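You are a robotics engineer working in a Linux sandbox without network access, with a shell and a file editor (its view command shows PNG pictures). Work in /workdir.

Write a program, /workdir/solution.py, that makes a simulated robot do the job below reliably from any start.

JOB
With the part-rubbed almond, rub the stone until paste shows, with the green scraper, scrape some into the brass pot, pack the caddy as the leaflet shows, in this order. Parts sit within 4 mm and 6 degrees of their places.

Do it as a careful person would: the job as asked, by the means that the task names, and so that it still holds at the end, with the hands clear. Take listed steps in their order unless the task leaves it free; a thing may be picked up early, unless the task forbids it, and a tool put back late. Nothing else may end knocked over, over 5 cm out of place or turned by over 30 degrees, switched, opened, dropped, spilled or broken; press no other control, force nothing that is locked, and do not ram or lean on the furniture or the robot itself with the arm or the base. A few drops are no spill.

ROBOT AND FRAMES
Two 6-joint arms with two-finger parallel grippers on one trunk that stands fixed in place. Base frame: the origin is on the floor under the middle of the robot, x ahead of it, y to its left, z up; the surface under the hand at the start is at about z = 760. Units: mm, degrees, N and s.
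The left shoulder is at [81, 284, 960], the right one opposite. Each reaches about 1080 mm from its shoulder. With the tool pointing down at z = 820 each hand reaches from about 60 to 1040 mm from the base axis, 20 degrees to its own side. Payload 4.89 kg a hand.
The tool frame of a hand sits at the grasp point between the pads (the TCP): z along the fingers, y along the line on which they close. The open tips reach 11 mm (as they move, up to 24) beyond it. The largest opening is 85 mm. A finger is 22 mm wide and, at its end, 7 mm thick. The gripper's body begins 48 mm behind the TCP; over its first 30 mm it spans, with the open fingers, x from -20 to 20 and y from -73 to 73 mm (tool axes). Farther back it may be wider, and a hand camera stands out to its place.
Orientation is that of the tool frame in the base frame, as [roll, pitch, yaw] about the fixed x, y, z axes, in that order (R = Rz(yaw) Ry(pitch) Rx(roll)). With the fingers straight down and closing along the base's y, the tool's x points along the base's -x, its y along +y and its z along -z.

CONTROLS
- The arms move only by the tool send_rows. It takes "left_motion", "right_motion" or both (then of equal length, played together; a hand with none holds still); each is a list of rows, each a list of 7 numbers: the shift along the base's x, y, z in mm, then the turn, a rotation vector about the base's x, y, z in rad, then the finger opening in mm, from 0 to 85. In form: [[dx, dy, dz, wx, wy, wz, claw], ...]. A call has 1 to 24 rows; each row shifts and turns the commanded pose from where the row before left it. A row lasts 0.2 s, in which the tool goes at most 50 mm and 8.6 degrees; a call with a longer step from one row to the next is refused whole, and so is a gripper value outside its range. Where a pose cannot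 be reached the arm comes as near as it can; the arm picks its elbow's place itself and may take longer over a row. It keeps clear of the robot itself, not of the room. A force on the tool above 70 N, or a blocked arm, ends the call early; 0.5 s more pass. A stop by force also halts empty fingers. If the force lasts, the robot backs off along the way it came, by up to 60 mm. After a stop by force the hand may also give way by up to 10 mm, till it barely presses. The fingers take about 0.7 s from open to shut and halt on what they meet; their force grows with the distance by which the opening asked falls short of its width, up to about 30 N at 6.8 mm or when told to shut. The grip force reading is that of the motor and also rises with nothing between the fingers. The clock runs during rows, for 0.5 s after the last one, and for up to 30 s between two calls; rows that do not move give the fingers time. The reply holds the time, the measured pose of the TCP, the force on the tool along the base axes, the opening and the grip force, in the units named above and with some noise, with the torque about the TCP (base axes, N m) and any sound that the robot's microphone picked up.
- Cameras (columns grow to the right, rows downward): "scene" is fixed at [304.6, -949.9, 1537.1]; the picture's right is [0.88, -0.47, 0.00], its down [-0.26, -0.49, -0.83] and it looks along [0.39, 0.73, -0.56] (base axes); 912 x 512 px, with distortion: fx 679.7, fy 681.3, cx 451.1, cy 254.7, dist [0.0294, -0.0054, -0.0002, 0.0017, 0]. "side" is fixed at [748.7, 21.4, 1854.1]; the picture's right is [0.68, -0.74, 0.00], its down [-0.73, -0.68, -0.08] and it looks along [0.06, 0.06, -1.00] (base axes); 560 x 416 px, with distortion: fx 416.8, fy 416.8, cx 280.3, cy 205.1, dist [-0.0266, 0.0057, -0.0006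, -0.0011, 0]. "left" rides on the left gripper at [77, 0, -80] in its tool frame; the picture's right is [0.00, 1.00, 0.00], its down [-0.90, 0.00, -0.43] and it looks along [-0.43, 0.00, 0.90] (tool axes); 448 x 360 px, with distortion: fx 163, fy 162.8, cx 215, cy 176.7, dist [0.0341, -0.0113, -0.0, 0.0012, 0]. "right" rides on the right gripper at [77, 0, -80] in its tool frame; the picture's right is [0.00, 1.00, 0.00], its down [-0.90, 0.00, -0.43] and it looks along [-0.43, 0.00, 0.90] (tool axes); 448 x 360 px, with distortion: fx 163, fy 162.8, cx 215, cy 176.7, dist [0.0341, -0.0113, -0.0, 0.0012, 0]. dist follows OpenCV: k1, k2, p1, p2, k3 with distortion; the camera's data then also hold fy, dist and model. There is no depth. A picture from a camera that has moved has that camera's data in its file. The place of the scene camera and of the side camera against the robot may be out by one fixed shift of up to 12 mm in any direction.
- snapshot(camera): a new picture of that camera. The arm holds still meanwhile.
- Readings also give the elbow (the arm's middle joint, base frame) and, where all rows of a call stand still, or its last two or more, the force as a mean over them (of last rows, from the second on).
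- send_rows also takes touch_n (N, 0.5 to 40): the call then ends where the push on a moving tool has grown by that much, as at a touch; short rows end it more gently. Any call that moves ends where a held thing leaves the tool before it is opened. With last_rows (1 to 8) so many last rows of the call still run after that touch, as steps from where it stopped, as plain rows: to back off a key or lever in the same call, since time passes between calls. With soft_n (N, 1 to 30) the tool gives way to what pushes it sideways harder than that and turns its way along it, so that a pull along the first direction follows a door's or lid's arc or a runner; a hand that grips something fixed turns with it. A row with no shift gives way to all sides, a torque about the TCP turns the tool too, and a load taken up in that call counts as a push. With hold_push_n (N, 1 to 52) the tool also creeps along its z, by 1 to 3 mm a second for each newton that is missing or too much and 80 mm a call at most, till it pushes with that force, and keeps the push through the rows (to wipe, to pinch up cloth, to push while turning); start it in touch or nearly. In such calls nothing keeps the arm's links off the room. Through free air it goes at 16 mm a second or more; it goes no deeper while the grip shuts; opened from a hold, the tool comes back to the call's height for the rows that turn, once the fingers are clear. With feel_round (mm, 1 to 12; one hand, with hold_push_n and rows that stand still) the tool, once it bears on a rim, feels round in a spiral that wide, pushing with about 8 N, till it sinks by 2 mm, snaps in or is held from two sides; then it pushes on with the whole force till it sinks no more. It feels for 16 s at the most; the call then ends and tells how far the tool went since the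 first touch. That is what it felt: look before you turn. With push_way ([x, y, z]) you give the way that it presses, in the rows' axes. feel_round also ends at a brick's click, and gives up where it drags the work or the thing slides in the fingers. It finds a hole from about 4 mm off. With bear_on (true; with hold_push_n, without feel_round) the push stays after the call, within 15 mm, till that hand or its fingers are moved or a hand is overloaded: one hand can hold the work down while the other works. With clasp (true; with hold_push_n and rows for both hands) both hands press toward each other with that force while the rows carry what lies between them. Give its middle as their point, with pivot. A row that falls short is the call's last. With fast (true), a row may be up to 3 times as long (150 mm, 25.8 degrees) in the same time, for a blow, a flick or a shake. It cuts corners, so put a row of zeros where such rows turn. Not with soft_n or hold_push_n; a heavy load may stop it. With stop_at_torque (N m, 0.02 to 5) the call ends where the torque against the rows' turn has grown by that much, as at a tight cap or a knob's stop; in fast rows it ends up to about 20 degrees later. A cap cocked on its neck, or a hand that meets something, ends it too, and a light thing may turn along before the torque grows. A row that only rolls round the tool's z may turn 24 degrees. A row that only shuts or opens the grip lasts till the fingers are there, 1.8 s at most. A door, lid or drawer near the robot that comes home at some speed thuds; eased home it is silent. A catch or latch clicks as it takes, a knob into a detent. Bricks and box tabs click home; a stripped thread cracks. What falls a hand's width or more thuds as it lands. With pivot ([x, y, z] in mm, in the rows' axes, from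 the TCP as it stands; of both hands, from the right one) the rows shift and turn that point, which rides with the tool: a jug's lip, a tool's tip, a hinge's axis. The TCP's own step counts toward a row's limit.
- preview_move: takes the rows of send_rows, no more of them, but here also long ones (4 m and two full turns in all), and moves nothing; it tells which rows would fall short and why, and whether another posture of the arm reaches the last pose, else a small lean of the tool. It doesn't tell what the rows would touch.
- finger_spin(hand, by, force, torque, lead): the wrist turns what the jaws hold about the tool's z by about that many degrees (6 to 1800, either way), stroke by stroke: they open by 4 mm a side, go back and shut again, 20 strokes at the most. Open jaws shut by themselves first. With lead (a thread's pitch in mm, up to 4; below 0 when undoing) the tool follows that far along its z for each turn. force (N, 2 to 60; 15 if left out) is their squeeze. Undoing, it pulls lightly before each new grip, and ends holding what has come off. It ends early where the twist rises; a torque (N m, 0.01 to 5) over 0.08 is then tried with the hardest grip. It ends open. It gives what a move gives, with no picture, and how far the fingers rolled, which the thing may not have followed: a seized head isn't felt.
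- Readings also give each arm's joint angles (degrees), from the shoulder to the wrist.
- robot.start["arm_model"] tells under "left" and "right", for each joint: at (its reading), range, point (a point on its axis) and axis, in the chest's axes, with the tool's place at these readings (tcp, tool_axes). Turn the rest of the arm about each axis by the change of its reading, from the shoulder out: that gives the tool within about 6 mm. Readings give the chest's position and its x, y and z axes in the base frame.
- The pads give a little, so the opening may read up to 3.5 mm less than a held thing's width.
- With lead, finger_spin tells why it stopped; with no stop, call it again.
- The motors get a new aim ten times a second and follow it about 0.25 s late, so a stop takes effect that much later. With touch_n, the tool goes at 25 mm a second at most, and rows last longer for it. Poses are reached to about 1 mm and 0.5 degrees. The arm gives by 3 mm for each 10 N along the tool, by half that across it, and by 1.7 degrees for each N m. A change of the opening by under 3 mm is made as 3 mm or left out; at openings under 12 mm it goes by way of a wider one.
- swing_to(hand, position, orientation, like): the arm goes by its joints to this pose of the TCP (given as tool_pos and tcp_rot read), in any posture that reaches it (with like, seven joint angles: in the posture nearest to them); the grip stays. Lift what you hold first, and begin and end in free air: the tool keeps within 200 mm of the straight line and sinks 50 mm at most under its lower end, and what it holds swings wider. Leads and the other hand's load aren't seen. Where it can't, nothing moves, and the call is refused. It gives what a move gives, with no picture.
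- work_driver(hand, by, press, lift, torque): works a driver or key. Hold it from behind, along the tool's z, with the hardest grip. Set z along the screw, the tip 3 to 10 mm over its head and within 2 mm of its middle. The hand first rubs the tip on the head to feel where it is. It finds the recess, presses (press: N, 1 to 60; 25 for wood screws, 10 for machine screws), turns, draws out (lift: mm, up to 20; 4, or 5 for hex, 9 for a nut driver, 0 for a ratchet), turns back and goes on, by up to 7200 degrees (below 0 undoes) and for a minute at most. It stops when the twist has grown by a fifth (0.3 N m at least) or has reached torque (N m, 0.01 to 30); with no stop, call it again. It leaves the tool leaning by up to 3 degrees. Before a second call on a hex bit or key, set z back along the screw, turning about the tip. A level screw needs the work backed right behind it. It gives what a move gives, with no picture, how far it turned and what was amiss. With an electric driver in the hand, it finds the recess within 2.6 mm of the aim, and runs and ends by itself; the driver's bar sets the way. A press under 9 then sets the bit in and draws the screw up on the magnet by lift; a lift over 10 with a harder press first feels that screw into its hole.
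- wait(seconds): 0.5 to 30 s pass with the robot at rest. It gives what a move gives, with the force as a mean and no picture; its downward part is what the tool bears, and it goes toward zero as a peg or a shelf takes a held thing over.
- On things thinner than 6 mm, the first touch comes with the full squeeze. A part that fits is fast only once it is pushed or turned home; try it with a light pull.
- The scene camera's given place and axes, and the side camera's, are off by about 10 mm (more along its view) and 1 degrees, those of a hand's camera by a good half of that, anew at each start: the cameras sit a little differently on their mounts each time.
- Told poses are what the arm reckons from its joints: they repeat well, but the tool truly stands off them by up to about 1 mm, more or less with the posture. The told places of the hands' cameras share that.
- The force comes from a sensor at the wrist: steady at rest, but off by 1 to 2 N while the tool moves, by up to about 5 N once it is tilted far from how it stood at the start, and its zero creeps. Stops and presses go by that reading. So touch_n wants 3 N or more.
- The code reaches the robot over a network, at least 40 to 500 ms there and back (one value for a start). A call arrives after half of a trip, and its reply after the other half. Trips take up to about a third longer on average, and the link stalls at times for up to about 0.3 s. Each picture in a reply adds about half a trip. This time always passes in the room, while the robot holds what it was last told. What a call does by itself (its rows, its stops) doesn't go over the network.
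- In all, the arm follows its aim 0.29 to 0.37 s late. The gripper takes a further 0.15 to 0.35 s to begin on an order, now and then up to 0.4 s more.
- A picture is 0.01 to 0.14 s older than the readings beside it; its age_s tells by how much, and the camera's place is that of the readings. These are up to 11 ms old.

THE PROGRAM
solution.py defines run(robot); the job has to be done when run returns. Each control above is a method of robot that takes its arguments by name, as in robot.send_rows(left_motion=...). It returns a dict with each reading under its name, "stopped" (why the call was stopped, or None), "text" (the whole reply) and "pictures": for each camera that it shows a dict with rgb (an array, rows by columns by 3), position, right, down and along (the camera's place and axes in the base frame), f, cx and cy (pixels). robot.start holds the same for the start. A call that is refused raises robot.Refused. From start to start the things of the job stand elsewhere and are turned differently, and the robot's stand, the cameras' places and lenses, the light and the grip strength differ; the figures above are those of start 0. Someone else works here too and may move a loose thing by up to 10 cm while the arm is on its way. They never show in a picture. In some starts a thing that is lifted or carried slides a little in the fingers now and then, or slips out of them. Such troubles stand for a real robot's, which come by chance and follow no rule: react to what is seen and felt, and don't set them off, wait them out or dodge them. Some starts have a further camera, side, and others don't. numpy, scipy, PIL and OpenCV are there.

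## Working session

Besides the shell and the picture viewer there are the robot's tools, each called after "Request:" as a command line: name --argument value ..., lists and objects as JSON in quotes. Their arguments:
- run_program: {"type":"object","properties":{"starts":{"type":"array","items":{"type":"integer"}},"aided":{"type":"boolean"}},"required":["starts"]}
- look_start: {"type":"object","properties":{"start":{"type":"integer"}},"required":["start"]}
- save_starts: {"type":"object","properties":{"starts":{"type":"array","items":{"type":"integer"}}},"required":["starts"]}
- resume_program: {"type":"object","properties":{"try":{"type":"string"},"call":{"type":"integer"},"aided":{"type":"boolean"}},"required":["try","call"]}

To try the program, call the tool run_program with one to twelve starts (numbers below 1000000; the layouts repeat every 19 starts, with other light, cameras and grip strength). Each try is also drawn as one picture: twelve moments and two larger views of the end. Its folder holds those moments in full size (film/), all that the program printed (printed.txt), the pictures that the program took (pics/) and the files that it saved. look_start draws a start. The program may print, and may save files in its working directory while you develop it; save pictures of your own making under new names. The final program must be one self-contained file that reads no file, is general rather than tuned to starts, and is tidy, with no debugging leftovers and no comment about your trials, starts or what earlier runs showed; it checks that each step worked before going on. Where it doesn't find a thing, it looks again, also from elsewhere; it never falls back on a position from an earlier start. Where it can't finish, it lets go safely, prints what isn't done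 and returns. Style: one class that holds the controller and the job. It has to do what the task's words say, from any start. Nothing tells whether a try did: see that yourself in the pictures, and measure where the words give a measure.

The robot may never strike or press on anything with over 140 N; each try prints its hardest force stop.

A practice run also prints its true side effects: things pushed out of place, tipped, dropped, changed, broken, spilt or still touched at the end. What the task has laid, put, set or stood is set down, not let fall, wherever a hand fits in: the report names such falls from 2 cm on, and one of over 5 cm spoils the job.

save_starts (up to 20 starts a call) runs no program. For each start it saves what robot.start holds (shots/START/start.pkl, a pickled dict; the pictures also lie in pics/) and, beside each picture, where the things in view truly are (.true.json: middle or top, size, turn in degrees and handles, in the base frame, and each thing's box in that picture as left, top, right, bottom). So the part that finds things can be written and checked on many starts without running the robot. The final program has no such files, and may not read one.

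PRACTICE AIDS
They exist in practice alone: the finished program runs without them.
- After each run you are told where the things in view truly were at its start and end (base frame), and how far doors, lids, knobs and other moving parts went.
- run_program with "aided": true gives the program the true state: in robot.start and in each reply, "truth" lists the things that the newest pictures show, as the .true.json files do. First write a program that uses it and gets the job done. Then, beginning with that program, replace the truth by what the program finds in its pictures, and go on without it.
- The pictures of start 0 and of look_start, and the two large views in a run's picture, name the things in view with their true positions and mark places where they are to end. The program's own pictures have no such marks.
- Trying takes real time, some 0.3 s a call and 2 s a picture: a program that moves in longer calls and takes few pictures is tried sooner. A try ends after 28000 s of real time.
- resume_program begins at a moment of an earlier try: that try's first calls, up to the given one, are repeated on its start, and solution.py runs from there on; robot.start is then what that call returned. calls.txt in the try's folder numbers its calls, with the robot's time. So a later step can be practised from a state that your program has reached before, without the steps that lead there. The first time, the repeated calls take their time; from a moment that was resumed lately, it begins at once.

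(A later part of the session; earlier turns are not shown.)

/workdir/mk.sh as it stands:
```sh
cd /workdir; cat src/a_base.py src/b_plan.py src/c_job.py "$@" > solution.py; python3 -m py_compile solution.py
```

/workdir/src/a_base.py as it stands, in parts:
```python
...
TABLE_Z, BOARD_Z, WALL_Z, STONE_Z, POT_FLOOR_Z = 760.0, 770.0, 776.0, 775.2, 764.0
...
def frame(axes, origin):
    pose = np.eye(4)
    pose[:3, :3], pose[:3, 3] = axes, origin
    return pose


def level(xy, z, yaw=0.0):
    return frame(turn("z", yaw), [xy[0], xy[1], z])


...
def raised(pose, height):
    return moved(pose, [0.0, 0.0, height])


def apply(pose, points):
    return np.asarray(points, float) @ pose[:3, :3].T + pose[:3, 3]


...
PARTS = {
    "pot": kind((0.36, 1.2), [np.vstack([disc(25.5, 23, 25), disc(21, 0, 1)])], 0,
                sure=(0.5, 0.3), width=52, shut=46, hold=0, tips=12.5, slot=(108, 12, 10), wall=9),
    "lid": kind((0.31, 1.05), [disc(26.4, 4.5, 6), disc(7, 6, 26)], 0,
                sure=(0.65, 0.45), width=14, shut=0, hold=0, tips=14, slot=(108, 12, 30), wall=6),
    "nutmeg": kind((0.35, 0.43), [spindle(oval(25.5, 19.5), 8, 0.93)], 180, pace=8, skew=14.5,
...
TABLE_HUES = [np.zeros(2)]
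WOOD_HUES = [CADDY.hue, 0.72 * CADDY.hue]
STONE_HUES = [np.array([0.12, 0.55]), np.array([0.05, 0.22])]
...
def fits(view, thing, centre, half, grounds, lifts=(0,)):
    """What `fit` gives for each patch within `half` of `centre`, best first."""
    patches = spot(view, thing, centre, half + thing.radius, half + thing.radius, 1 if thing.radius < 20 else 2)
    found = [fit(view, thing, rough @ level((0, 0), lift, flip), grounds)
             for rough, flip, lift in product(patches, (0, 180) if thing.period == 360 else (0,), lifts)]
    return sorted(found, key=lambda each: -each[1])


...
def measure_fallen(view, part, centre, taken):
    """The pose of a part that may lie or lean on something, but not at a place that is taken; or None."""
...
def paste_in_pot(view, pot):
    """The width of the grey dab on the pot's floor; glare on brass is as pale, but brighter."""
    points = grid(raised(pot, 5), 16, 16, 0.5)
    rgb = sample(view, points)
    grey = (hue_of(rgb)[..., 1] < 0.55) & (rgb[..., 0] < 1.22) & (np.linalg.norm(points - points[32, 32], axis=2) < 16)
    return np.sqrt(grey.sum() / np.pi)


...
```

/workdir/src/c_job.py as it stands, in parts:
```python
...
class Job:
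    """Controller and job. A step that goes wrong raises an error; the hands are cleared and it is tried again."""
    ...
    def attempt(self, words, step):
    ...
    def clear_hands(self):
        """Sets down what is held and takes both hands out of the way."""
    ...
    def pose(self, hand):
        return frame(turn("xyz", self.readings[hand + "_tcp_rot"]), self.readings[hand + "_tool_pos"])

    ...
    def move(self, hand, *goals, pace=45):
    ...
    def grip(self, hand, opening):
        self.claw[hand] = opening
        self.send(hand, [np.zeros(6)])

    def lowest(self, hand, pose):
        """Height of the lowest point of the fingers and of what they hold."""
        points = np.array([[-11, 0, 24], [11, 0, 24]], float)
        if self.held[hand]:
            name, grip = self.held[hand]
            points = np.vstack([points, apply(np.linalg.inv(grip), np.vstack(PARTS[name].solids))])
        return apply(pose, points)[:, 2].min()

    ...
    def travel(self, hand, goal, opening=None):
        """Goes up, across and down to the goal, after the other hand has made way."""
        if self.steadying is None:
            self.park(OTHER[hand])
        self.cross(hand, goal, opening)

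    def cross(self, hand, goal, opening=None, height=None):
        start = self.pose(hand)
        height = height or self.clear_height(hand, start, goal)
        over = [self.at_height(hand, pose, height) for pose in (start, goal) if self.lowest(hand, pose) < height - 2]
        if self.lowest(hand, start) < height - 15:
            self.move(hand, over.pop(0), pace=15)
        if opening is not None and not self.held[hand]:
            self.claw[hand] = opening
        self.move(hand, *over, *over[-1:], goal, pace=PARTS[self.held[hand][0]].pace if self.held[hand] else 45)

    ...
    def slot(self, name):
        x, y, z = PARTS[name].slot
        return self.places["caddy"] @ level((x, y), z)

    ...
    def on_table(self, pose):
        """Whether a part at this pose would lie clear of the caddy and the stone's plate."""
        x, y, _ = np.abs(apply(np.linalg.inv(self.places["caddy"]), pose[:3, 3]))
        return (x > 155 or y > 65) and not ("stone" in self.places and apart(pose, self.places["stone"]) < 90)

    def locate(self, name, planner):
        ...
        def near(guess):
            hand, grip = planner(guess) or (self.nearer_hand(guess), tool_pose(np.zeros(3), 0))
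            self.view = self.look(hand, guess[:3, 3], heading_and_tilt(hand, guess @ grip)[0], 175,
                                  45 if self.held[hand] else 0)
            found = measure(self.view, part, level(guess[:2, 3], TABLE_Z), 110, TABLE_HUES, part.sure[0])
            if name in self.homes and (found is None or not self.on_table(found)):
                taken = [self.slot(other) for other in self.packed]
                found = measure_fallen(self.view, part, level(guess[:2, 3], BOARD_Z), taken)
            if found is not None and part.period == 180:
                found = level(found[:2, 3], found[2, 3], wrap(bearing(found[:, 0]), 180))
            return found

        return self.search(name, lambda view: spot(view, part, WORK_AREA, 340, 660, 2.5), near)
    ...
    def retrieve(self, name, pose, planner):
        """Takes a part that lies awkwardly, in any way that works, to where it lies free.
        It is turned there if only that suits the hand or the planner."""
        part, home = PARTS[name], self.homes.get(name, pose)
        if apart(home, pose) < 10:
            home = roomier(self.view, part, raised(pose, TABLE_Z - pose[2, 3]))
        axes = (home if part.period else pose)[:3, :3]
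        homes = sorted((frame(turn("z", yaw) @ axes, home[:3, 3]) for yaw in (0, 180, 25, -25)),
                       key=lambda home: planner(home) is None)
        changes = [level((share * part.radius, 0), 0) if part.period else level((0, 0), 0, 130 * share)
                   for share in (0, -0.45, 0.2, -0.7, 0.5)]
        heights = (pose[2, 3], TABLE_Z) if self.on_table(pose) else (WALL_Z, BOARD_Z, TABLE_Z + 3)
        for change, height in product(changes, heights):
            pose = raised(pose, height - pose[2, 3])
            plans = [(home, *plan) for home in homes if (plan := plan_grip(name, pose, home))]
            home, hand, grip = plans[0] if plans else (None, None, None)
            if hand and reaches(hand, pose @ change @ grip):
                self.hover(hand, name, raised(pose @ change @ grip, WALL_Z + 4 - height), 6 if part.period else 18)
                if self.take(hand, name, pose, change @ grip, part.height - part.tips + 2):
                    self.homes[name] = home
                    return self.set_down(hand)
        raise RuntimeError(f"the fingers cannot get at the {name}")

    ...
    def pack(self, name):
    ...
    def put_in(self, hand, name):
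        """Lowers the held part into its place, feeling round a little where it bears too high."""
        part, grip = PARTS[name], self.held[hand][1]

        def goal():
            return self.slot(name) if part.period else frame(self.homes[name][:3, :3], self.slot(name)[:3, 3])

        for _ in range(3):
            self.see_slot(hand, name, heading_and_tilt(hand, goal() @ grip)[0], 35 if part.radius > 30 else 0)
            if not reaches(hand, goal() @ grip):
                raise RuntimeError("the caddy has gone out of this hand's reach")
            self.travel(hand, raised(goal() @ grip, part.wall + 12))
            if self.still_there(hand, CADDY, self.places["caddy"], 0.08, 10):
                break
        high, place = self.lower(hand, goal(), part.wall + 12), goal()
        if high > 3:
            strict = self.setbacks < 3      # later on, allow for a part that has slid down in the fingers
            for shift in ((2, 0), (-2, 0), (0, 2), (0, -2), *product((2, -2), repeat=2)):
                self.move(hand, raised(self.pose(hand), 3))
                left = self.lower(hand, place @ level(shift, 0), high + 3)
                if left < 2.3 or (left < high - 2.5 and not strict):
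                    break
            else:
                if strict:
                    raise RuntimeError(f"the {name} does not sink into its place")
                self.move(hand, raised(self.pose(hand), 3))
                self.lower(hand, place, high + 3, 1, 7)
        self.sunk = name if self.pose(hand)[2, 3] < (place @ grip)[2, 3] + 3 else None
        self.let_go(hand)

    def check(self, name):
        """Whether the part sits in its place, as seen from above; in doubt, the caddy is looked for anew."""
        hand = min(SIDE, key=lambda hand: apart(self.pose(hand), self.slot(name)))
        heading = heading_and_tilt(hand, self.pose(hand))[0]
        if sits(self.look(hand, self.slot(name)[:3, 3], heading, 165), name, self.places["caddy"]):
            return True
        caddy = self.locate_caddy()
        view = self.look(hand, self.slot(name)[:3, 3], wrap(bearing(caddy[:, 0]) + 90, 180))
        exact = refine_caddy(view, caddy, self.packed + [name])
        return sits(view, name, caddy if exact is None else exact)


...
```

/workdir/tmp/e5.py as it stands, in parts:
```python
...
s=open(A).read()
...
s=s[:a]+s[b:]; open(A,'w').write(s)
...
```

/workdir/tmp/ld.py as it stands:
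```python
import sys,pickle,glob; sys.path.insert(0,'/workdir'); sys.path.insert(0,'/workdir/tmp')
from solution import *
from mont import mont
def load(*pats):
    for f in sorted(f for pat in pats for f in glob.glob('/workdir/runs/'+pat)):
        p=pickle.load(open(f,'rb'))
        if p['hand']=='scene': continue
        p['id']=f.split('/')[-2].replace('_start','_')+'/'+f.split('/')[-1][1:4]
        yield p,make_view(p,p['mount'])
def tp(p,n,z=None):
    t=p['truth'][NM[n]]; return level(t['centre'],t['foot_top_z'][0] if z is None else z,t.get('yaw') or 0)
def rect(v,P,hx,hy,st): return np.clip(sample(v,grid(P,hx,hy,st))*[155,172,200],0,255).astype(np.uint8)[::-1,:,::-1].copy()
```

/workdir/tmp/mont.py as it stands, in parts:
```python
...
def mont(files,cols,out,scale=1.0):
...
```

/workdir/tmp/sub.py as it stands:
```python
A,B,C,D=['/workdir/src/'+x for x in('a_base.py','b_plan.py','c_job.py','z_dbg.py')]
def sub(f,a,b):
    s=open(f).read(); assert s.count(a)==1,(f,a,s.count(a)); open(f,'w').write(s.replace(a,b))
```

```bash
cd /workdir/tmp; cat > e104.py <<'E'
from sub import *
sub(C,'''                if strict:
                    raise RuntimeError(f"the {name} does not sink into its place")
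''','''                if strict:
                    self.move(hand, raised(self.pose(hand), part.wall + 10), pace=10)
                    raise RuntimeError(f"the {name} does not sink into its place")
''')
sub(C,"apply(np.linalg.inv(grip), np.vstack(PARTS[name].solids))])","apply(np.linalg.inv(grip), np.vstack([np.zeros(3), *PARTS[name].solids]))])")
sub(C,"        if self.lowest(hand, start) < height - 15:\n","        if self.lowest(hand, start) < height - (2 if self.held[hand] else 15):\n")
sub(C,'''                found = measure_fallen(self.view, part, level(guess[:2, 3], BOARD_Z), taken)
''','''                found = measure_fallen(self.view, part, level(guess[:2, 3], BOARD_Z), taken)
                if found is None and name == "lid":     # it may lie on the pot, which has the same outline
                    covered = paste_in_pot(self.view, self.slot("pot")) < 8
                    found = measure_fallen(self.view, part, self.slot(name), [] if covered else taken)
''')
sub(C,'''        heights = (pose[2, 3], TABLE_Z) if self.on_table(pose) else (WALL_Z, BOARD_Z, TABLE_Z + 3)
''','''        highest = max(WALL_Z, pose[2, 3])
        heights = (pose[2, 3], TABLE_Z) if self.on_table(pose) else (highest, BOARD_Z, TABLE_Z + 3)
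''')
sub(C,"WALL_Z + 4 - height), 6 if part.period else 18)","highest + 4 - height), 6 if part.period else 18)")
sub(C,'''in doubt, the caddy is looked for anew."""
''','''in doubt, the caddy is looked for anew."""
        if name == "lid" and self.sunk != name and self.setbacks < 4:
            return False    # from above, a lid that rides on the pot's rim looks seated
''')
E
python3 e104.py; cd ..; cat > src/z_plan.py <<'E'
def fake_dab(spy):
    def f(view,pot):
        lid,p=spy.T['pot lid'],spy.T['brass pot']
        d=np.linalg.norm(np.array(lid['centre'][:2])-p['centre'][:2])
        return 0 if d<20 and not any(spy.job.held.values()) else 20
    globals()['paste_in_pot']=f
def drop(off,up=10):
    def go(job,spy):
        fake_dab(spy); f=Job.put_in; done=[]
        def g(s,hand,name):
            if name=='lid' and not done:
                done.append(1); grip=s.held[hand][1]
                goal=frame(s.homes[name][:3,:3],s.slot(name)[:3,3]+[*off,0])
                s.travel(hand,raised(goal@grip,20)); s.move(hand,raised(goal@grip,up))
                s.grip(hand,30)
            f(s,hand,name)
        Job.put_in=g
        for n in ('pot','lid'): job.attempt(n,lambda:job.pack(n))
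        job.clear_hands()
    return go
def deep(by,names=('lid',)):
    def go(job,spy):
        fake_dab(spy); f=Job.take; done=[]
        def g(s,hand,name,pose,grip,slack):
            if name in names and name not in done:
                done.append(name); pose=raised(pose,by)
            return f(s,hand,name,pose,grip,slack)
        Job.take=g
        for n in ('pot','lid'): job.attempt(n,lambda:job.pack(n))
        job.clear_hands()
    return go
PLAN={0:drop((4,0)),1:drop((0,6)),2:deep(6),3:drop((-8,0)),4:drop((8,8),16),5:deep(8,('pot','lid')),6:drop((0,-16),16),7:drop((-22,0),16),8:drop((0,0),18),9:drop((-30,0),16),10:deep(4),11:drop((-14,3),16)}; LIMIT=900
E
sh mk.sh src/z_dbg.py src/z_plan.py; python3 -c "import solution"
```

```text
(no output)
```

Request:
run_program --starts '[19,20,21,22,23,24,25,26,27,28,29,30]' --aided true

```text
start 19: the program ran to its end; ended at 175 s after 95 calls; force stops 0; side effects: none; picture: runs/104_start19/film.png
truly, at the start (base frame, mm): part-rubbed almond middle [961.0, 70.0, 779.0], turned 171.0 degrees; rubbing stone middle [958.0, 85.0, 769.0], turned -67.0 degrees; green scraper middle [708.0, 241.0, 767.0], turned 0.0 degrees; brass pot middle [893.0, -111.0, 773.0], turned -72.0 degrees; teak caddy middle [707.0, 11.0, 769.0], turned -106.0 degrees; face-pack spatula middle [695.0, -299.0, 764.0], turned 83.0 degrees; sandalwood stick middle [670.0, 304.0, 768.0], turned 15.0 degrees; turmeric root middle [709.0, 370.0, 767.0], turned 26.0 degrees; nutmeg middle [697.0, 415.0, 769.0], turned -7.0 degrees; pot lid middle [798.0, -243.0, 773.0], turned -61.0 degrees; almond middle [833.0, 247.0, 764.0], turned -47.0 degrees; almond middle [832.0, 394.0, 764.0], turned 33.0 degrees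; almond middle [865.0, 313.0, 768.0], turned 108.0 degrees; left table drawer middle [711.0, 343.0, 645.0], slid to 0.0 (shut 0.0, open 300.0); wide steel bowl middle [881.0, 310.0, 776.0], turned -87.0 degrees; almond middle [881.0, 296.0, 768.0], turned -67.0 degrees
truly, at the end (base frame, mm): part-rubbed almond middle [961.0, 70.0, 779.0], turned 171.0 degrees; rubbing stone middle [958.0, 85.0, 769.0], turned -67.0 degrees; green scraper middle [708.0, 241.0, 767.0], turned 0.0 degrees; brass pot middle [689.0, -96.0, 783.0], turned -72.0 degrees; teak caddy middle [707.0, 11.0, 769.0], turned -106.0 degrees; face-pack spatula middle [695.0, -299.0, 764.0], turned 83.0 degrees; sandalwood stick middle [670.0, 304.0, 768.0], turned 15.0 degrees; turmeric root middle [709.0, 370.0, 767.0], turned 26.0 degrees; nutmeg middle [697.0, 415.0, 769.0], turned -7.0 degrees; pot lid middle [689.0, -96.0, 803.0], turned -63.0 degrees
truly, parts that move: left table drawer slides from 0 (shut) to 300 (open) mm: 0 at the start, 0 to 0 on the way, 0 at the end; right table drawer slides from 0 (shut) to 300 (open) mm: 0 at the start, 0 to 0 on the way, 0 at the end
Trying to lid: the lid slipped out of the fingers

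start 20: the program ran to its end; ended at 140 s after 89 calls; force stops 0; side effects: none; picture: runs/104_start20/film.png
truly, at the start (base frame, mm): part-rubbed almond middle [973.0, 1.0, 779.0], turned 157.0 degrees; rubbing stone middle [974.0, 16.0, 769.0], turned -81.0 degrees; green scraper middle [736.0, 148.0, 767.0], turned -174.0 degrees; brass pot middle [899.0, -197.0, 773.0], turned -91.0 degrees; teak caddy middle [758.0, -52.0, 769.0], turned -90.0 degrees; face-pack spatula middle [769.0, -372.0, 764.0], turned 163.0 degrees; sandalwood stick middle [716.0, 233.0, 768.0], turned -10.0 degrees; turmeric root middle [742.0, 297.0, 767.0], turned 19.0 degrees; nutmeg middle [722.0, 349.0, 769.0], turned 7.0 degrees; pot lid middle [848.0, -283.0, 773.0], turned -81.0 degrees; almond middle [856.0, 332.0, 764.0], turned 36.0 degrees; almond middle [867.0, 185.0, 764.0], turned -44.0 degrees; left table drawer middle [739.0, 272.0, 645.0], slid to 0.0 (shut 0.0, open 300.0); almond middle [895.0, 253.0, 768.0], turned 111.0 degrees; wide steel bowl middle [910.0, 251.0, 776.0], turned -84.0 degrees; almond middle [911.0, 267.0, 768.0], turned 86.0 degrees
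truly, at the end (base frame, mm): part-rubbed almond middle [973.0, 1.0, 779.0], turned 157.0 degrees; rubbing stone middle [974.0, 16.0, 769.0], turned -81.0 degrees; green scraper middle [736.0, 148.0, 767.0], turned -174.0 degrees; brass pot middle [770.0, -160.0, 783.0], turned -91.0 degrees; teak caddy middle [758.0, -52.0, 769.0], turned -90.0 degrees; face-pack spatula middle [769.0, -372.0, 764.0], turned 163.0 degrees; sandalwood stick middle [716.0, 233.0, 768.0], turned -10.0 degrees; turmeric root middle [742.0, 297.0, 767.0], turned 19.0 degrees; nutmeg middle [722.0, 349.0, 769.0], turned 7.0 degrees; pot lid middle [770.0, -160.0, 803.0], turned -81.0 degrees
truly, parts that move: left table drawer slides from 0 (shut) to 300 (open) mm: 0 at the start, 0 to 0 on the way, 0 at the end; right table drawer slides from 0 (shut) to 300 (open) mm: 0 at the start, 0 to 0 on the way, 0 at the end
Trying to lid: the lid slipped out of the fingers

start 21: the program ran to its end; ended at 182 s after 113 calls; force stops 0; side effects: none; picture: runs/104_start21/film.png
truly, at the start (base frame, mm): part-rubbed almond middle [874.0, -19.0, 779.0], turned -175.0 degrees; rubbing stone middle [868.0, -6.0, 769.0], turned -53.0 degrees; green scraper middle [632.0, 135.0, 767.0], turned -14.0 degrees; brass pot middle [783.0, -191.0, 773.0], turned -80.0 degrees; teak caddy middle [608.0, -102.0, 769.0], turned 71.0 degrees; face-pack spatula middle [721.0, -397.0, 764.0], turned -4.0 degrees; sandalwood stick middle [646.0, 201.0, 768.0], turned 11.0 degrees; turmeric root middle [590.0, 239.0, 767.0], turned 23.0 degrees; nutmeg middle [620.0, 295.0, 769.0], turned -27.0 degrees; pot lid middle [687.0, -313.0, 773.0], turned -86.0 degrees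; almond middle [732.0, 291.0, 764.0], turned 37.0 degrees; almond middle [771.0, 212.0, 768.0], turned 112.0 degrees; wide steel bowl middle [787.0, 210.0, 776.0], turned -83.0 degrees; almond middle [788.0, 226.0, 768.0], turned 87.0 degrees; almond middle [744.0, 143.0, 764.0], turned -43.0 degrees; almond middle [789.0, 196.0, 768.0], turned -63.0 degrees
truly, at the end (base frame, mm): part-rubbed almond middle [874.0, -19.0, 779.0], turned -175.0 degrees; rubbing stone middle [868.0, -6.0, 769.0], turned -53.0 degrees; green scraper middle [632.0, 135.0, 767.0], turned -14.0 degrees; brass pot middle [632.0, 5.0, 783.0], turned -80.0 degrees; teak caddy middle [608.0, -102.0, 769.0], turned 71.0 degrees; face-pack spatula middle [721.0, -397.0, 764.0], turned -4.0 degrees; sandalwood stick middle [646.0, 201.0, 768.0], turned 11.0 degrees; turmeric root middle [590.0, 239.0, 767.0], turned 23.0 degrees; nutmeg middle [620.0, 295.0, 769.0], turned -27.0 degrees; pot lid middle [632.0, 6.0, 803.0], turned -86.0 degrees; hand mirror middle [744.0, 532.0, 766.0], turned -75.0 degrees
Trying to lid: the lid does not sink into its place

start 22: the program ran to its end; ended at 166 s after 101 calls; force stops 0; side effects: none; picture: runs/104_start22/film.png
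truly, at the start (base frame, mm): part-rubbed almond middle [887.0, -77.0, 779.0], turned 121.0 degrees; rubbing stone middle [896.0, -65.0, 769.0], turned -117.0 degrees; green scraper middle [672.0, 77.0, 767.0], turned 172.0 degrees; brass pot middle [805.0, -251.0, 773.0], turned -83.0 degrees; teak caddy middle [659.0, -120.0, 769.0], turned -106.0 degrees; face-pack spatula middle [574.0, -424.0, 764.0], turned -93.0 degrees; sandalwood stick middle [688.0, 165.0, 768.0], turned 15.0 degrees; turmeric root middle [704.0, 234.0, 767.0], turned -3.0 degrees; nutmeg middle [685.0, 288.0, 769.0], turned 12.0 degrees; pot lid middle [695.0, -333.0, 773.0], turned -84.0 degrees; small steel bowl middle [808.0, -370.0, 775.0], turned -95.0 degrees; almond middle [798.0, 101.0, 764.0], turned -55.0 degrees; right table drawer middle [636.0, -416.0, 645.0], slid to 0.0 (shut 0.0, open 300.0); almond middle [816.0, 247.0, 764.0], turned 25.0 degrees; almond middle [838.0, 163.0, 768.0], turned 100.0 degrees; wide steel bowl middle [853.0, 158.0, 776.0], turned -95.0 degrees
truly, at the end (base frame, mm): part-rubbed almond middle [887.0, -77.0, 779.0], turned 121.0 degrees; rubbing stone middle [896.0, -65.0, 769.0], turned -117.0 degrees; green scraper middle [672.0, 77.0, 767.0], turned 172.0 degrees; brass pot middle [640.0, -227.0, 783.0], turned -83.0 degrees; teak caddy middle [659.0, -120.0, 769.0], turned -106.0 degrees; face-pack spatula middle [574.0, -424.0, 764.0], turned -93.0 degrees; sandalwood stick middle [688.0, 165.0, 768.0], turned 15.0 degrees; turmeric root middle [704.0, 234.0, 767.0], turned -3.0 degrees; nutmeg middle [685.0, 288.0, 769.0], turned 12.0 degrees; pot lid middle [641.0, -227.0, 803.0], turned -76.0 degrees; sponge middle [792.0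, -745.0, 776.0]; lid middle [845.0, -589.0, 800.0], turned -95.0 degrees; right table drawer middle [636.0, -416.0, 645.0], slid to 0.0 (shut 0.0, open 300.0); little glass jar middle [845.0, -589.0, 781.0], turned -95.0 degrees; teaspoon middle [807.0, -501.0, 767.0], turned -9.0 degrees
truly, parts that move: right table drawer slides from 0 (shut) to 300 (open) mm: 0 at the start, 0 to 0 on the way, 0 at the end
Trying to lid: the lid slipped out of the fingers
Trying to lid: the lid slipped out of the fingers

start 23: the program ran to its end; ended at 306 s after 173 calls; force stops 0; side effects: none; picture: runs/104_start23/film.png
truly, at the start (base frame, mm): part-rubbed almond middle [884.0, -7.0, 779.0], turned 166.0 degrees; rubbing stone middle [882.0, 8.0, 769.0], turned -72.0 degrees; green scraper middle [600.0, 193.0, 767.0], turned -10.0 degrees; brass pot middle [818.0, -152.0, 773.0], turned -70.0 degrees; teak caddy middle [613.0, -37.0, 769.0], turned -70.0 degrees; face-pack spatula middle [710.0, -356.0, 764.0], turned 107.0 degrees; sandalwood stick middle [592.0, 259.0, 768.0], turned 7.0 degrees; turmeric root middle [630.0, 319.0, 767.0], turned 33.0 degrees; nutmeg middle [639.0, 373.0, 769.0], turned 23.0 degrees; pot lid middle [661.0, -251.0, 773.0], turned -91.0 degrees; almond middle [745.0, 349.0, 764.0], turned 34.0 degrees; almond middle [780.0, 269.0, 768.0], turned 109.0 degrees; wide steel bowl middle [795.0, 266.0, 776.0], turned -86.0 degrees; almond middle [797.0, 282.0, 768.0], turned 84.0 degrees; almond middle [796.0, 252.0, 768.0], turned -66.0 degrees; almond middle [815.0, 267.0, 768.0], turned -81.0 degrees
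truly, at the end (base frame, mm): part-rubbed almond middle [884.0, -7.0, 779.0], turned 166.0 degrees; rubbing stone middle [882.0, 8.0, 769.0], turned -72.0 degrees; green scraper middle [600.0, 193.0, 767.0], turned -10.0 degrees; brass pot middle [660.0, -134.0, 783.0], turned -69.0 degrees; teak caddy middle [613.0, -37.0, 769.0], turned -70.0 degrees; face-pack spatula middle [710.0, -356.0, 764.0], turned 107.0 degrees; sandalwood stick middle [592.0, 259.0, 768.0], turned 7.0 degrees; turmeric root middle [630.0, 319.0, 767.0], turned 33.0 degrees; nutmeg middle [639.0, 373.0, 769.0], turned 23.0 degrees; pot lid middle [663.0, -130.0, 808.0], turned -88.0 degrees; hand mirror middle [768.0, 590.0, 766.0], turned -78.0 degrees; almond middle [745.0, 349.0, 764.0], turned 34.0 degrees
truly, parts that move: right table drawer slides from 0 (shut) to 300 (open) mm: 0 at the start, 0 to 0 on the way, 0 at the end
Trying to lid: the lid slipped out of the fingers
Trying to lid: the lid is not to be seen
Trying to lid: the lid is not to be seen
Trying to lid: the lid is not to be seen

start 24: the program ran to its end; ended at 183 s after 129 calls; force stops 0; side effects: none; picture: runs/104_start24/film.png
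truly, at the start (base frame, mm): part-rubbed almond middle [900.0, -176.0, 779.0], turned 122.0 degrees; rubbing stone middle [908.0, -164.0, 769.0], turned -116.0 degrees; green scraper middle [720.0, 11.0, 767.0], turned 1.0 degrees; brass pot middle [804.0, -363.0, 773.0], turned -68.0 degrees; teak caddy middle [628.0, -182.0, 769.0], turned 105.0 degrees; face-pack spatula middle [598.0, -519.0, 764.0], turned 154.0 degrees; sandalwood stick middle [699.0, 73.0, 768.0], turned -21.0 degrees; turmeric root middle [741.0, 133.0, 767.0], turned 7.0 degrees; nutmeg middle [696.0, 188.0, 769.0], turned -30.0 degrees; pot lid middle [688.0, -416.0, 773.0], turned -111.0 degrees; small steel bowl middle [817.0, -458.0, 775.0], turned -96.0 degrees; teaspoon middle [814.0, -588.0, 767.0], turned -10.0 degrees; lid middle [850.0, -677.0, 800.0], turned -96.0 degrees; little glass jar middle [850.0, -677.0, 781.0], turned -96.0 degrees; almond middle [834.0, 160.0, 764.0], turned 24.0 degrees; almond middle [813.0, 14.0, 764.0], turned -56.0 degrees
truly, at the end (base frame, mm): part-rubbed almond middle [900.0, -176.0, 779.0], turned 122.0 degrees; rubbing stone middle [908.0, -164.0, 769.0], turned -116.0 degrees; green scraper middle [720.0, 11.0, 767.0], turned 1.0 degrees; brass pot middle [584.0, -81.0, 783.0], turned -63.0 degrees; teak caddy middle [625.0, -181.0, 769.0], turned 106.0 degrees; face-pack spatula middle [598.0, -519.0, 764.0], turned 154.0 degrees; sandalwood stick middle [699.0, 73.0, 768.0], turned -21.0 degrees; turmeric root middle [741.0, 133.0, 767.0], turned 7.0 degrees; nutmeg middle [696.0, 188.0, 769.0], turned -30.0 degrees; pot lid middle [584.0, -80.0, 803.0], turned -112.0 degrees; right table drawer middle [644.0, -501.0, 645.0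], slid to 0.0 (shut 0.0, open 300.0); teaspoon middle [814.0, -588.0, 767.0], turned -10.0 degrees; small steel bowl middle [817.0, -458.0, 775.0], turned -96.0 degrees; lid middle [850.0, -677.0, 800.0], turned -96.0 degrees; little glass jar middle [850.0, -677.0, 781.0], turned -96.0 degrees
truly, parts that move: right table drawer slides from 0 (shut) to 300 (open) mm: 0 at the start, 0 to 0 on the way, 0 at the end
Trying to pot: the pot slipped out of the fingers
Trying to lid: the lid does not sink into its place

start 25: the program ran to its end; ended at 179 s after 85 calls; force stops 0; side effects: none; picture: runs/104_start25/film.png
truly, at the start (base frame, mm): part-rubbed almond middle [886.0, -241.0, 779.0], turned 152.0 degrees; rubbing stone middle [887.0, -227.0, 769.0], turned -86.0 degrees; green scraper middle [631.0, -20.0, 767.0], turned -6.0 degrees; brass pot middle [791.0, -370.0, 773.0], turned -94.0 degrees; teak caddy middle [604.0, -221.0, 769.0], turned -60.0 degrees; face-pack spatula middle [614.0, -547.0, 764.0], turned 13.0 degrees; sandalwood stick middle [644.0, 42.0, 768.0], turned -158.0 degrees; turmeric root middle [692.0, 118.0, 767.0], turned -23.0 degrees; nutmeg middle [660.0, 177.0, 769.0], turned -11.0 degrees; pot lid middle [628.0, -462.0, 773.0], turned -88.0 degrees; small steel bowl middle [795.0, -486.0, 775.0], turned -94.0 degrees; almond middle [775.0, -14.0, 764.0], turned -54.0 degrees; almond middle [790.0, 132.0, 764.0], turned 26.0 degrees; almond middle [814.0, 48.0, 768.0], turned 101.0 degrees; wide steel bowl middle [829.0, 43.0, 776.0], turned -94.0 degrees; almond middle [829.0, 29.0, 768.0], turned -74.0 degrees
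truly, at the end (base frame, mm): part-rubbed almond middle [886.0, -241.0, 779.0], turned 152.0 degrees; rubbing stone middle [887.0, -227.0, 769.0], turned -86.0 degrees; green scraper middle [631.0, -20.0, 767.0], turned -6.0 degrees; brass pot middle [669.0, -308.0, 783.0], turned -95.0 degrees; teak caddy middle [604.0, -221.0, 769.0], turned -60.0 degrees; face-pack spatula middle [614.0, -547.0, 764.0], turned 13.0 degrees; sandalwood stick middle [644.0, 42.0, 768.0], turned -158.0 degrees; turmeric root middle [692.0, 118.0, 767.0], turned -23.0 degrees; nutmeg middle [660.0, 177.0, 769.0], turned -11.0 degrees; pot lid middle [669.0, -307.0, 803.0], turned -85.0 degrees; right table drawer middle [623.0, -534.0, 645.0], slid to 0.0 (shut 0.0, open 300.0); small steel bowl middle [795.0, -486.0, 775.0], turned -94.0 degrees; teaspoon middle [796.0, -616.0, 767.0], turned -8.0 degrees; lid middle [836.0, -704.0, 800.0], turned -94.0 degrees; little glass jar middle [836.0, -704.0, 781.0], turned -94.0 degrees
truly, parts that move: right table drawer slides from 0 (shut) to 300 (open) mm: 0 at the start, 0 to 0 on the way, 0 at the end
Trying to lid: the lid slipped out of the fingers

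start 26: the program ran to its end; ended at 153 s after 87 calls; force stops 0; side effects: none; picture: runs/104_start26/film.png
truly, at the start (base frame, mm): part-rubbed almond middle [909.0, -246.0, 779.0], turned 129.0 degrees; rubbing stone middle [916.0, -234.0, 769.0], turned -109.0 degrees; green scraper middle [667.0, 4.0, 767.0], turned -3.0 degrees; brass pot middle [844.0, -373.0, 773.0], turned -104.0 degrees; teak caddy middle [655.0, -200.0, 769.0], turned -127.0 degrees; face-pack spatula middle [645.0, -519.0, 764.0], turned -169.0 degrees; sandalwood stick middle [694.0, 57.0, 768.0], turned 150.0 degrees; turmeric root middle [708.0, 131.0, 767.0], turned 19.0 degrees; nutmeg middle [736.0, 189.0, 769.0], turned -18.0 degrees; pot lid middle [703.0, -422.0, 773.0], turned -95.0 degrees; almond middle [854.0, 142.0, 764.0], turned 24.0 degrees; almond middle [833.0, -4.0, 764.0], turned -56.0 degrees; almond middle [875.0, 57.0, 768.0], turned 99.0 degrees; wide steel bowl middle [890.0, 52.0, 776.0], turned -96.0 degrees; almond middle [888.0, 38.0, 768.0], turned -76.0 degrees; almond middle [894.0, 67.0, 768.0], turned 74.0 degrees
truly, at the end (base frame, mm): part-rubbed almond middle [909.0, -246.0, 779.0], turned 129.0 degrees; rubbing stone middle [916.0, -234.0, 769.0], turned -109.0 degrees; green scraper middle [667.0, 4.0, 767.0], turned -3.0 degrees; brass pot middle [601.0, -294.0, 783.0], turned -103.0 degrees; teak caddy middle [655.0, -200.0, 769.0], turned -127.0 degrees; face-pack spatula middle [645.0, -519.0, 764.0], turned -169.0 degrees; sandalwood stick middle [694.0, 57.0, 768.0], turned 150.0 degrees; turmeric root middle [708.0, 131.0, 767.0], turned 19.0 degrees; nutmeg middle [736.0, 189.0, 769.0], turned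 -18.0 degrees; pot lid middle [600.0, -294.0, 803.0], turned -97.0 degrees; right table drawer middle [658.0, -516.0, 645.0], slid to 0.0 (shut 0.0, open 300.0); small steel bowl middle [831.0, -475.0, 775.0], turned -96.0 degrees; teaspoon middle [827.0, -606.0, 767.0], turned -10.0 degrees
truly, parts that move: right table drawer slides from 0 (shut) to 300 (open) mm: 0 at the start, 0 to 0 on the way, 0 at the end
Trying to lid: the lid slipped out of the fingers

start 27: the program ran to its end; ended at 146 s after 89 calls; force stops 0; side effects: none; picture: runs/104_start27/film.png
truly, at the start (base frame, mm): part-rubbed almond middle [933.0, -2.0, 779.0], turned 143.0 degrees; rubbing stone middle [937.0, 12.0, 769.0], turned -95.0 degrees; green scraper middle [657.0, 200.0, 767.0], turned 0.0 degrees; brass pot middle [809.0, -135.0, 773.0], turned -100.0 degrees; teak caddy middle [676.0, -18.0, 769.0], turned -84.0 degrees; face-pack spatula middle [683.0, -356.0, 764.0], turned -155.0 degrees; sandalwood stick middle [701.0, 253.0, 768.0], turned 10.0 degrees; turmeric root middle [731.0, 310.0, 767.0], turned -33.0 degrees; nutmeg middle [716.0, 366.0, 769.0], turned 0.0 degrees; pot lid middle [685.0, -228.0, 773.0], turned -97.0 degrees; almond middle [829.0, 337.0, 764.0], turned 29.0 degrees; almond middle [856.0, 253.0, 768.0], turned 104.0 degrees; almond middle [820.0, 190.0, 764.0], turned -51.0 degrees; wide steel bowl middle [872.0, 250.0, 776.0], turned -91.0 degrees; almond middle [875.0, 265.0, 768.0], turned 79.0 degrees; almond middle [871.0, 236.0, 768.0], turned -71.0 degrees
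truly, at the end (base frame, mm): part-rubbed almond middle [933.0, -2.0, 779.0], turned 143.0 degrees; rubbing stone middle [937.0, 12.0, 769.0], turned -95.0 degrees; green scraper middle [657.0, 200.0, 767.0], turned 0.0 degrees; brass pot middle [699.0, -124.0, 783.0], turned -100.0 degrees; teak caddy middle [676.0, -18.0, 769.0], turned -84.0 degrees; face-pack spatula middle [683.0, -356.0, 764.0], turned -155.0 degrees; sandalwood stick middle [701.0, 253.0, 768.0], turned 10.0 degrees; turmeric root middle [731.0, 310.0, 767.0], turned -33.0 degrees; nutmeg middle [716.0, 366.0, 769.0], turned 0.0 degrees; pot lid middle [699.0, -124.0, 803.0], turned -98.0 degrees
Trying to lid: the lid slipped out of the fingers

start 28: the program ran to its end; ended at 158 s after 103 calls; force stops 0; side effects: none; picture: runs/104_start28/film.png
truly, at the start (base frame, mm): part-rubbed almond middle [919.0, -46.0, 779.0], turned 133.0 degrees; rubbing stone middle [925.0, -33.0, 769.0], turned -105.0 degrees; green scraper middle [709.0, 105.0, 767.0], turned 167.0 degrees; brass pot middle [870.0, -246.0, 773.0], turned -111.0 degrees; teak caddy middle [686.0, -113.0, 769.0], turned -89.0 degrees; face-pack spatula middle [744.0, -419.0, 764.0], turned -29.0 degrees; sandalwood stick middle [700.0, 181.0, 768.0], turned 14.0 degrees; turmeric root middle [737.0, 250.0, 767.0], turned -12.0 degrees; nutmeg middle [734.0, 316.0, 769.0], turned -8.0 degrees; pot lid middle [731.0, -322.0, 773.0], turned -83.0 degrees; small steel bowl middle [890.0, -335.0, 775.0], turned -89.0 degrees; almond middle [833.0, 280.0, 764.0], turned 31.0 degrees; almond middle [830.0, 132.0, 764.0], turned -49.0 degrees; right table drawer middle [723.0, -399.0, 645.0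], slid to 0.0 (shut 0.0, open 300.0); almond middle [864.0, 198.0, 768.0], turned 106.0 degrees; left table drawer middle [711.0, 231.0, 645.0], slid to 0.0 (shut 0.0, open 300.0)
truly, at the end (base frame, mm): part-rubbed almond middle [919.0, -46.0, 779.0], turned 133.0 degrees; rubbing stone middle [925.0, -33.0, 769.0], turned -105.0 degrees; green scraper middle [709.0, 105.0, 767.0], turned 167.0 degrees; brass pot middle [701.0, -220.0, 783.0], turned -111.0 degrees; teak caddy middle [686.0, -113.0, 769.0], turned -89.0 degrees; face-pack spatula middle [744.0, -419.0, 764.0], turned -29.0 degrees; sandalwood stick middle [700.0, 181.0, 768.0], turned 14.0 degrees; turmeric root middle [737.0, 250.0, 767.0], turned -12.0 degrees; nutmeg middle [734.0, 316.0, 769.0], turned -8.0 degrees; pot lid middle [700.0, -220.0, 803.0], turned -110.0 degrees
truly, parts that move: right table drawer slides from 0 (shut) to 300 (open) mm: 0 at the start, 0 to 0 on the way, 0 at the end; left table drawer slides from 0 (shut) to 300 (open) mm: 0 at the start, 0 to 0 on the way, 0 at the end
Trying to lid: the lid slipped out of the fingers
Trying to lid: the lid slipped out of the fingers

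start 29: the program ran to its end; ended at 164 s after 115 calls; force stops 0; side effects: none; picture: runs/104_start29/film.png
truly, at the start (base frame, mm): part-rubbed almond middle [846.0, -130.0, 779.0], turned 137.0 degrees; rubbing stone middle [851.0, -116.0, 769.0], turned -101.0 degrees; green scraper middle [667.0, 83.0, 767.0], turned -9.0 degrees; brass pot middle [816.0, -266.0, 773.0], turned -95.0 degrees; teak caddy middle [616.0, -126.0, 769.0], turned -111.0 degrees; face-pack spatula middle [676.0, -447.0, 764.0], turned 173.0 degrees; sandalwood stick middle [605.0, 152.0, 768.0], turned 31.0 degrees; turmeric root middle [657.0, 216.0, 767.0], turned -3.0 degrees; nutmeg middle [669.0, 285.0, 769.0], turned 5.0 degrees; pot lid middle [664.0, -343.0, 773.0], turned -95.0 degrees; almond middle [768.0, 247.0, 764.0], turned 30.0 degrees; almond middle [798.0, 165.0, 768.0], turned 105.0 degrees; almond middle [763.0, 100.0, 764.0], turned -50.0 degrees; wide steel bowl middle [814.0, 161.0, 776.0], turned -90.0 degrees; almond middle [816.0, 177.0, 768.0], turned 80.0 degrees; almond middle [814.0, 147.0, 768.0], turned -70.0 degrees
truly, at the end (base frame, mm): part-rubbed almond middle [846.0, -130.0, 779.0], turned 137.0 degrees; rubbing stone middle [851.0, -116.0, 769.0], turned -101.0 degrees; green scraper middle [667.0, 83.0, 767.0], turned -9.0 degrees; brass pot middle [586.0, -233.0, 783.0], turned -100.0 degrees; teak caddy middle [614.0, -127.0, 769.0], turned -111.0 degrees; face-pack spatula middle [676.0, -447.0, 764.0], turned 173.0 degrees; sandalwood stick middle [605.0, 152.0, 768.0], turned 31.0 degrees; turmeric root middle [657.0, 216.0, 767.0], turned -3.0 degrees; nutmeg middle [669.0, 285.0, 769.0],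 turned 5.0 degrees; pot lid middle [586.0, -232.0, 803.0], turned -98.0 degrees; right table drawer middle [648.0, -429.0, 645.0], slid to 0.0 (shut 0.0, open 300.0); hand mirror middle [807.0, 486.0, 766.0], turned -82.0 degrees; lid middle [871.0, -583.0, 800.0], turned -90.0 degrees
truly, parts that move: right table drawer slides from 0 (shut) to 300 (open) mm: 0 at the start, 0 to 0 on the way, 0 at the end
Trying to lid: the lid does not sink into its place

start 30: the program ran to its end; ended at 807 s after 423 calls; force stops 0; side effects: none; picture: runs/104_start30/film.png
truly, at the start (base frame, mm): part-rubbed almond middle [850.0, 43.0, 779.0], turned -173.0 degrees; rubbing stone middle [843.0, 56.0, 769.0], turned -51.0 degrees; green scraper middle [520.0, 149.0, 767.0], turned -153.0 degrees; brass pot middle [737.0, -158.0, 773.0], turned -104.0 degrees; teak caddy middle [603.0, -62.0, 769.0], turned -88.0 degrees; face-pack spatula middle [651.0, -345.0, 764.0], turned 8.0 degrees; sandalwood stick middle [560.0, 254.0, 768.0], turned -163.0 degrees; turmeric root middle [599.0, 316.0, 767.0], turned -17.0 degrees; nutmeg middle [592.0, 366.0, 769.0], turned -10.0 degrees; pot lid middle [688.0, -268.0, 773.0], turned -71.0 degrees; almond middle [701.0, 203.0, 764.0], turned -43.0 degrees; almond middle [728.0, 271.0, 768.0], turned 112.0 degrees; almond middle [689.0, 350.0, 764.0], turned 37.0 degrees; wide steel bowl middle [744.0, 270.0, 776.0], turned -83.0 degrees; almond middle [746.0, 256.0, 768.0], turned -63.0 degrees; almond middle [745.0, 286.0, 768.0], turned 87.0 degrees
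truly, at the end (base frame, mm): part-rubbed almond middle [850.0, 43.0, 779.0], turned -173.0 degrees; rubbing stone middle [843.0, 56.0, 769.0], turned -51.0 degrees; green scraper middle [520.0, 149.0, 767.0], turned -153.0 degrees; brass pot middle [618.0, -170.0, 783.0], turned -103.0 degrees; teak caddy middle [603.0, -62.0, 769.0], turned -88.0 degrees; face-pack spatula middle [651.0, -345.0, 764.0], turned 8.0 degrees; sandalwood stick middle [560.0, 254.0, 768.0], turned -163.0 degrees; turmeric root middle [599.0, 316.0, 767.0], turned -17.0 degrees; nutmeg middle [592.0, 366.0, 769.0], turned -10.0 degrees; pot lid middle [605.0, -167.0, 809.0], turned -70.0 degrees; hand mirror middle [701.0, 592.0, 766.0], turned -75.0 degrees; almond middle [689.0, 350.0, 764.0], turned 37.0 degrees
Trying to lid: the lid slipped out of the fingers
Trying to lid: the lid is not to be seen
Trying to lid: the lid is not to be seen
Trying to lid: the lid is not to be seen
Trying to lid: the lid is not to be seen
Trying to lid: the lid is not to be seen
Trying to lid: the lid is not to be seen
Trying to lid: the lid is not to be seen
Trying to lid: the lid is not to be seen
Trying to lid: the lid is not to be seen
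```

```bash
cd /workdir; sh mk.sh; cat > tmp/q10.py <<'E'
from ld import *
ims=[]
part=PARTS['lid']; seen={}
for p,v in load('104_*/v*_locate.pkl'):
    if 'pot' not in p['packed']: continue
    C=p['places']['caddy']; slot=C@level(part.slot[:2],part.slot[2]); t=p['truth']['pot lid']
    if np.linalg.norm(v.pose[:2,3]-slot[:2,3])>70 or np.linalg.norm(t['centre'][:2]-slot[:2,3])>60: continue
    k=p['id'].split('/')[0]; seen[k]=seen.get(k,0)+1
    if seen[k]>2: continue
    print(p['id'],'true',(t['centre']-slot[:3,3]).round(1),t['tilt'],t['foot_top_z'])
    for pose,a,l in fits(v,part,slot,90,TABLE_HUES+WOOD_HUES+STONE_HUES,(0,6))[:3]: print('    ',(pose[:3,3]-slot[:3,3]).round(1),round(a,2),round(l,2))
    im=rect(v,raised(slot,8),50,50,0.5); cv2.putText(im,p['id'],(2,12),0,0.4,(255,255,255)); ims.append(im)
mont(ims,7,'/workdir/tmp/q10.png',1.2)
E
python3 tmp/q10.py
```

```text
104_19/063 true [ 1.2  0.4 17. ] 8 [789.0, 825.0]
     [2.3 0.8 6. ] 0.76 0.66
     [3.3 0.5 0. ] 0.69 1.73
104_20/058 true [-0.   4.2 17. ] 13 [788.0, 826.0]
     [0.8 4.3 0. ] 0.82 1.64
     [0.1 4.4 6. ] 0.79 0.63
104_22/063 true [-3.2  0.1 17. ] 14 [787.0, 827.0]
     [-4.2 -0.1  0. ] 0.75 1.1
     [-3.7 -0.3  6. ] 0.66 0.59
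104_23/059 true [ 3.3  4.9 18. ] 20 [783.0, 833.0]
     [4.5 5.6 0. ] 0.6 2.06
     [3.4 5.3 6. ] 0.6 1.71
104_23/081 true [ 3.3  4.9 18. ] 20 [783.0, 833.0]
     [3.6 5.2 6. ] 0.69 0.06
     [3.4 2.8 0. ] 0.64 1.15
104_25/057 true [  2.2 -15.5  19. ] 0 [796.0, 822.0]
     [  3.4 -14.3   0. ] 0.64 1.5
     [  2.4 -14.1   6. ] 0.63 0.45
104_26/058 true [-22.1   0.2  19. ] 0 [796.0, 822.0]
     [-20.6   0.9   0. ] 0.49 1.58
     [-21.1   0.9   6. ] 0.46 0.39
104_27/055 true [-0.3  0.3 13. ] 0 [790.0, 816.0]
     [-1.6  0.4  6. ] 0.78 -0.92
     [-1.   0.4  0. ] 0.77 0.17
104_28/058 true [-51.3  -2.2   1. ] 27 [765.0, 817.0]
     [-45.3  -1.7   6. ] 0.78 -2.68
     [-45.4  -1.7   0. ] 0.7 -1.91
     [-4.8 -0.   6. ] 0.57 -1.49
104_30/057 true [-14.    3.4  19. ] 0 [796.0, 822.0]
     [-13.5   2.2   0. ] 0.48 1.43
     [-11.8   2.1   6. ] 0.35 1.21
104_30/079 true [-14.    3.4  19. ] 0 [796.0, 822.0]
     [-13.6  -0.4   0. ] 0.48 1.51
     [-13.2   2.    6. ] 0.47 0.69
```

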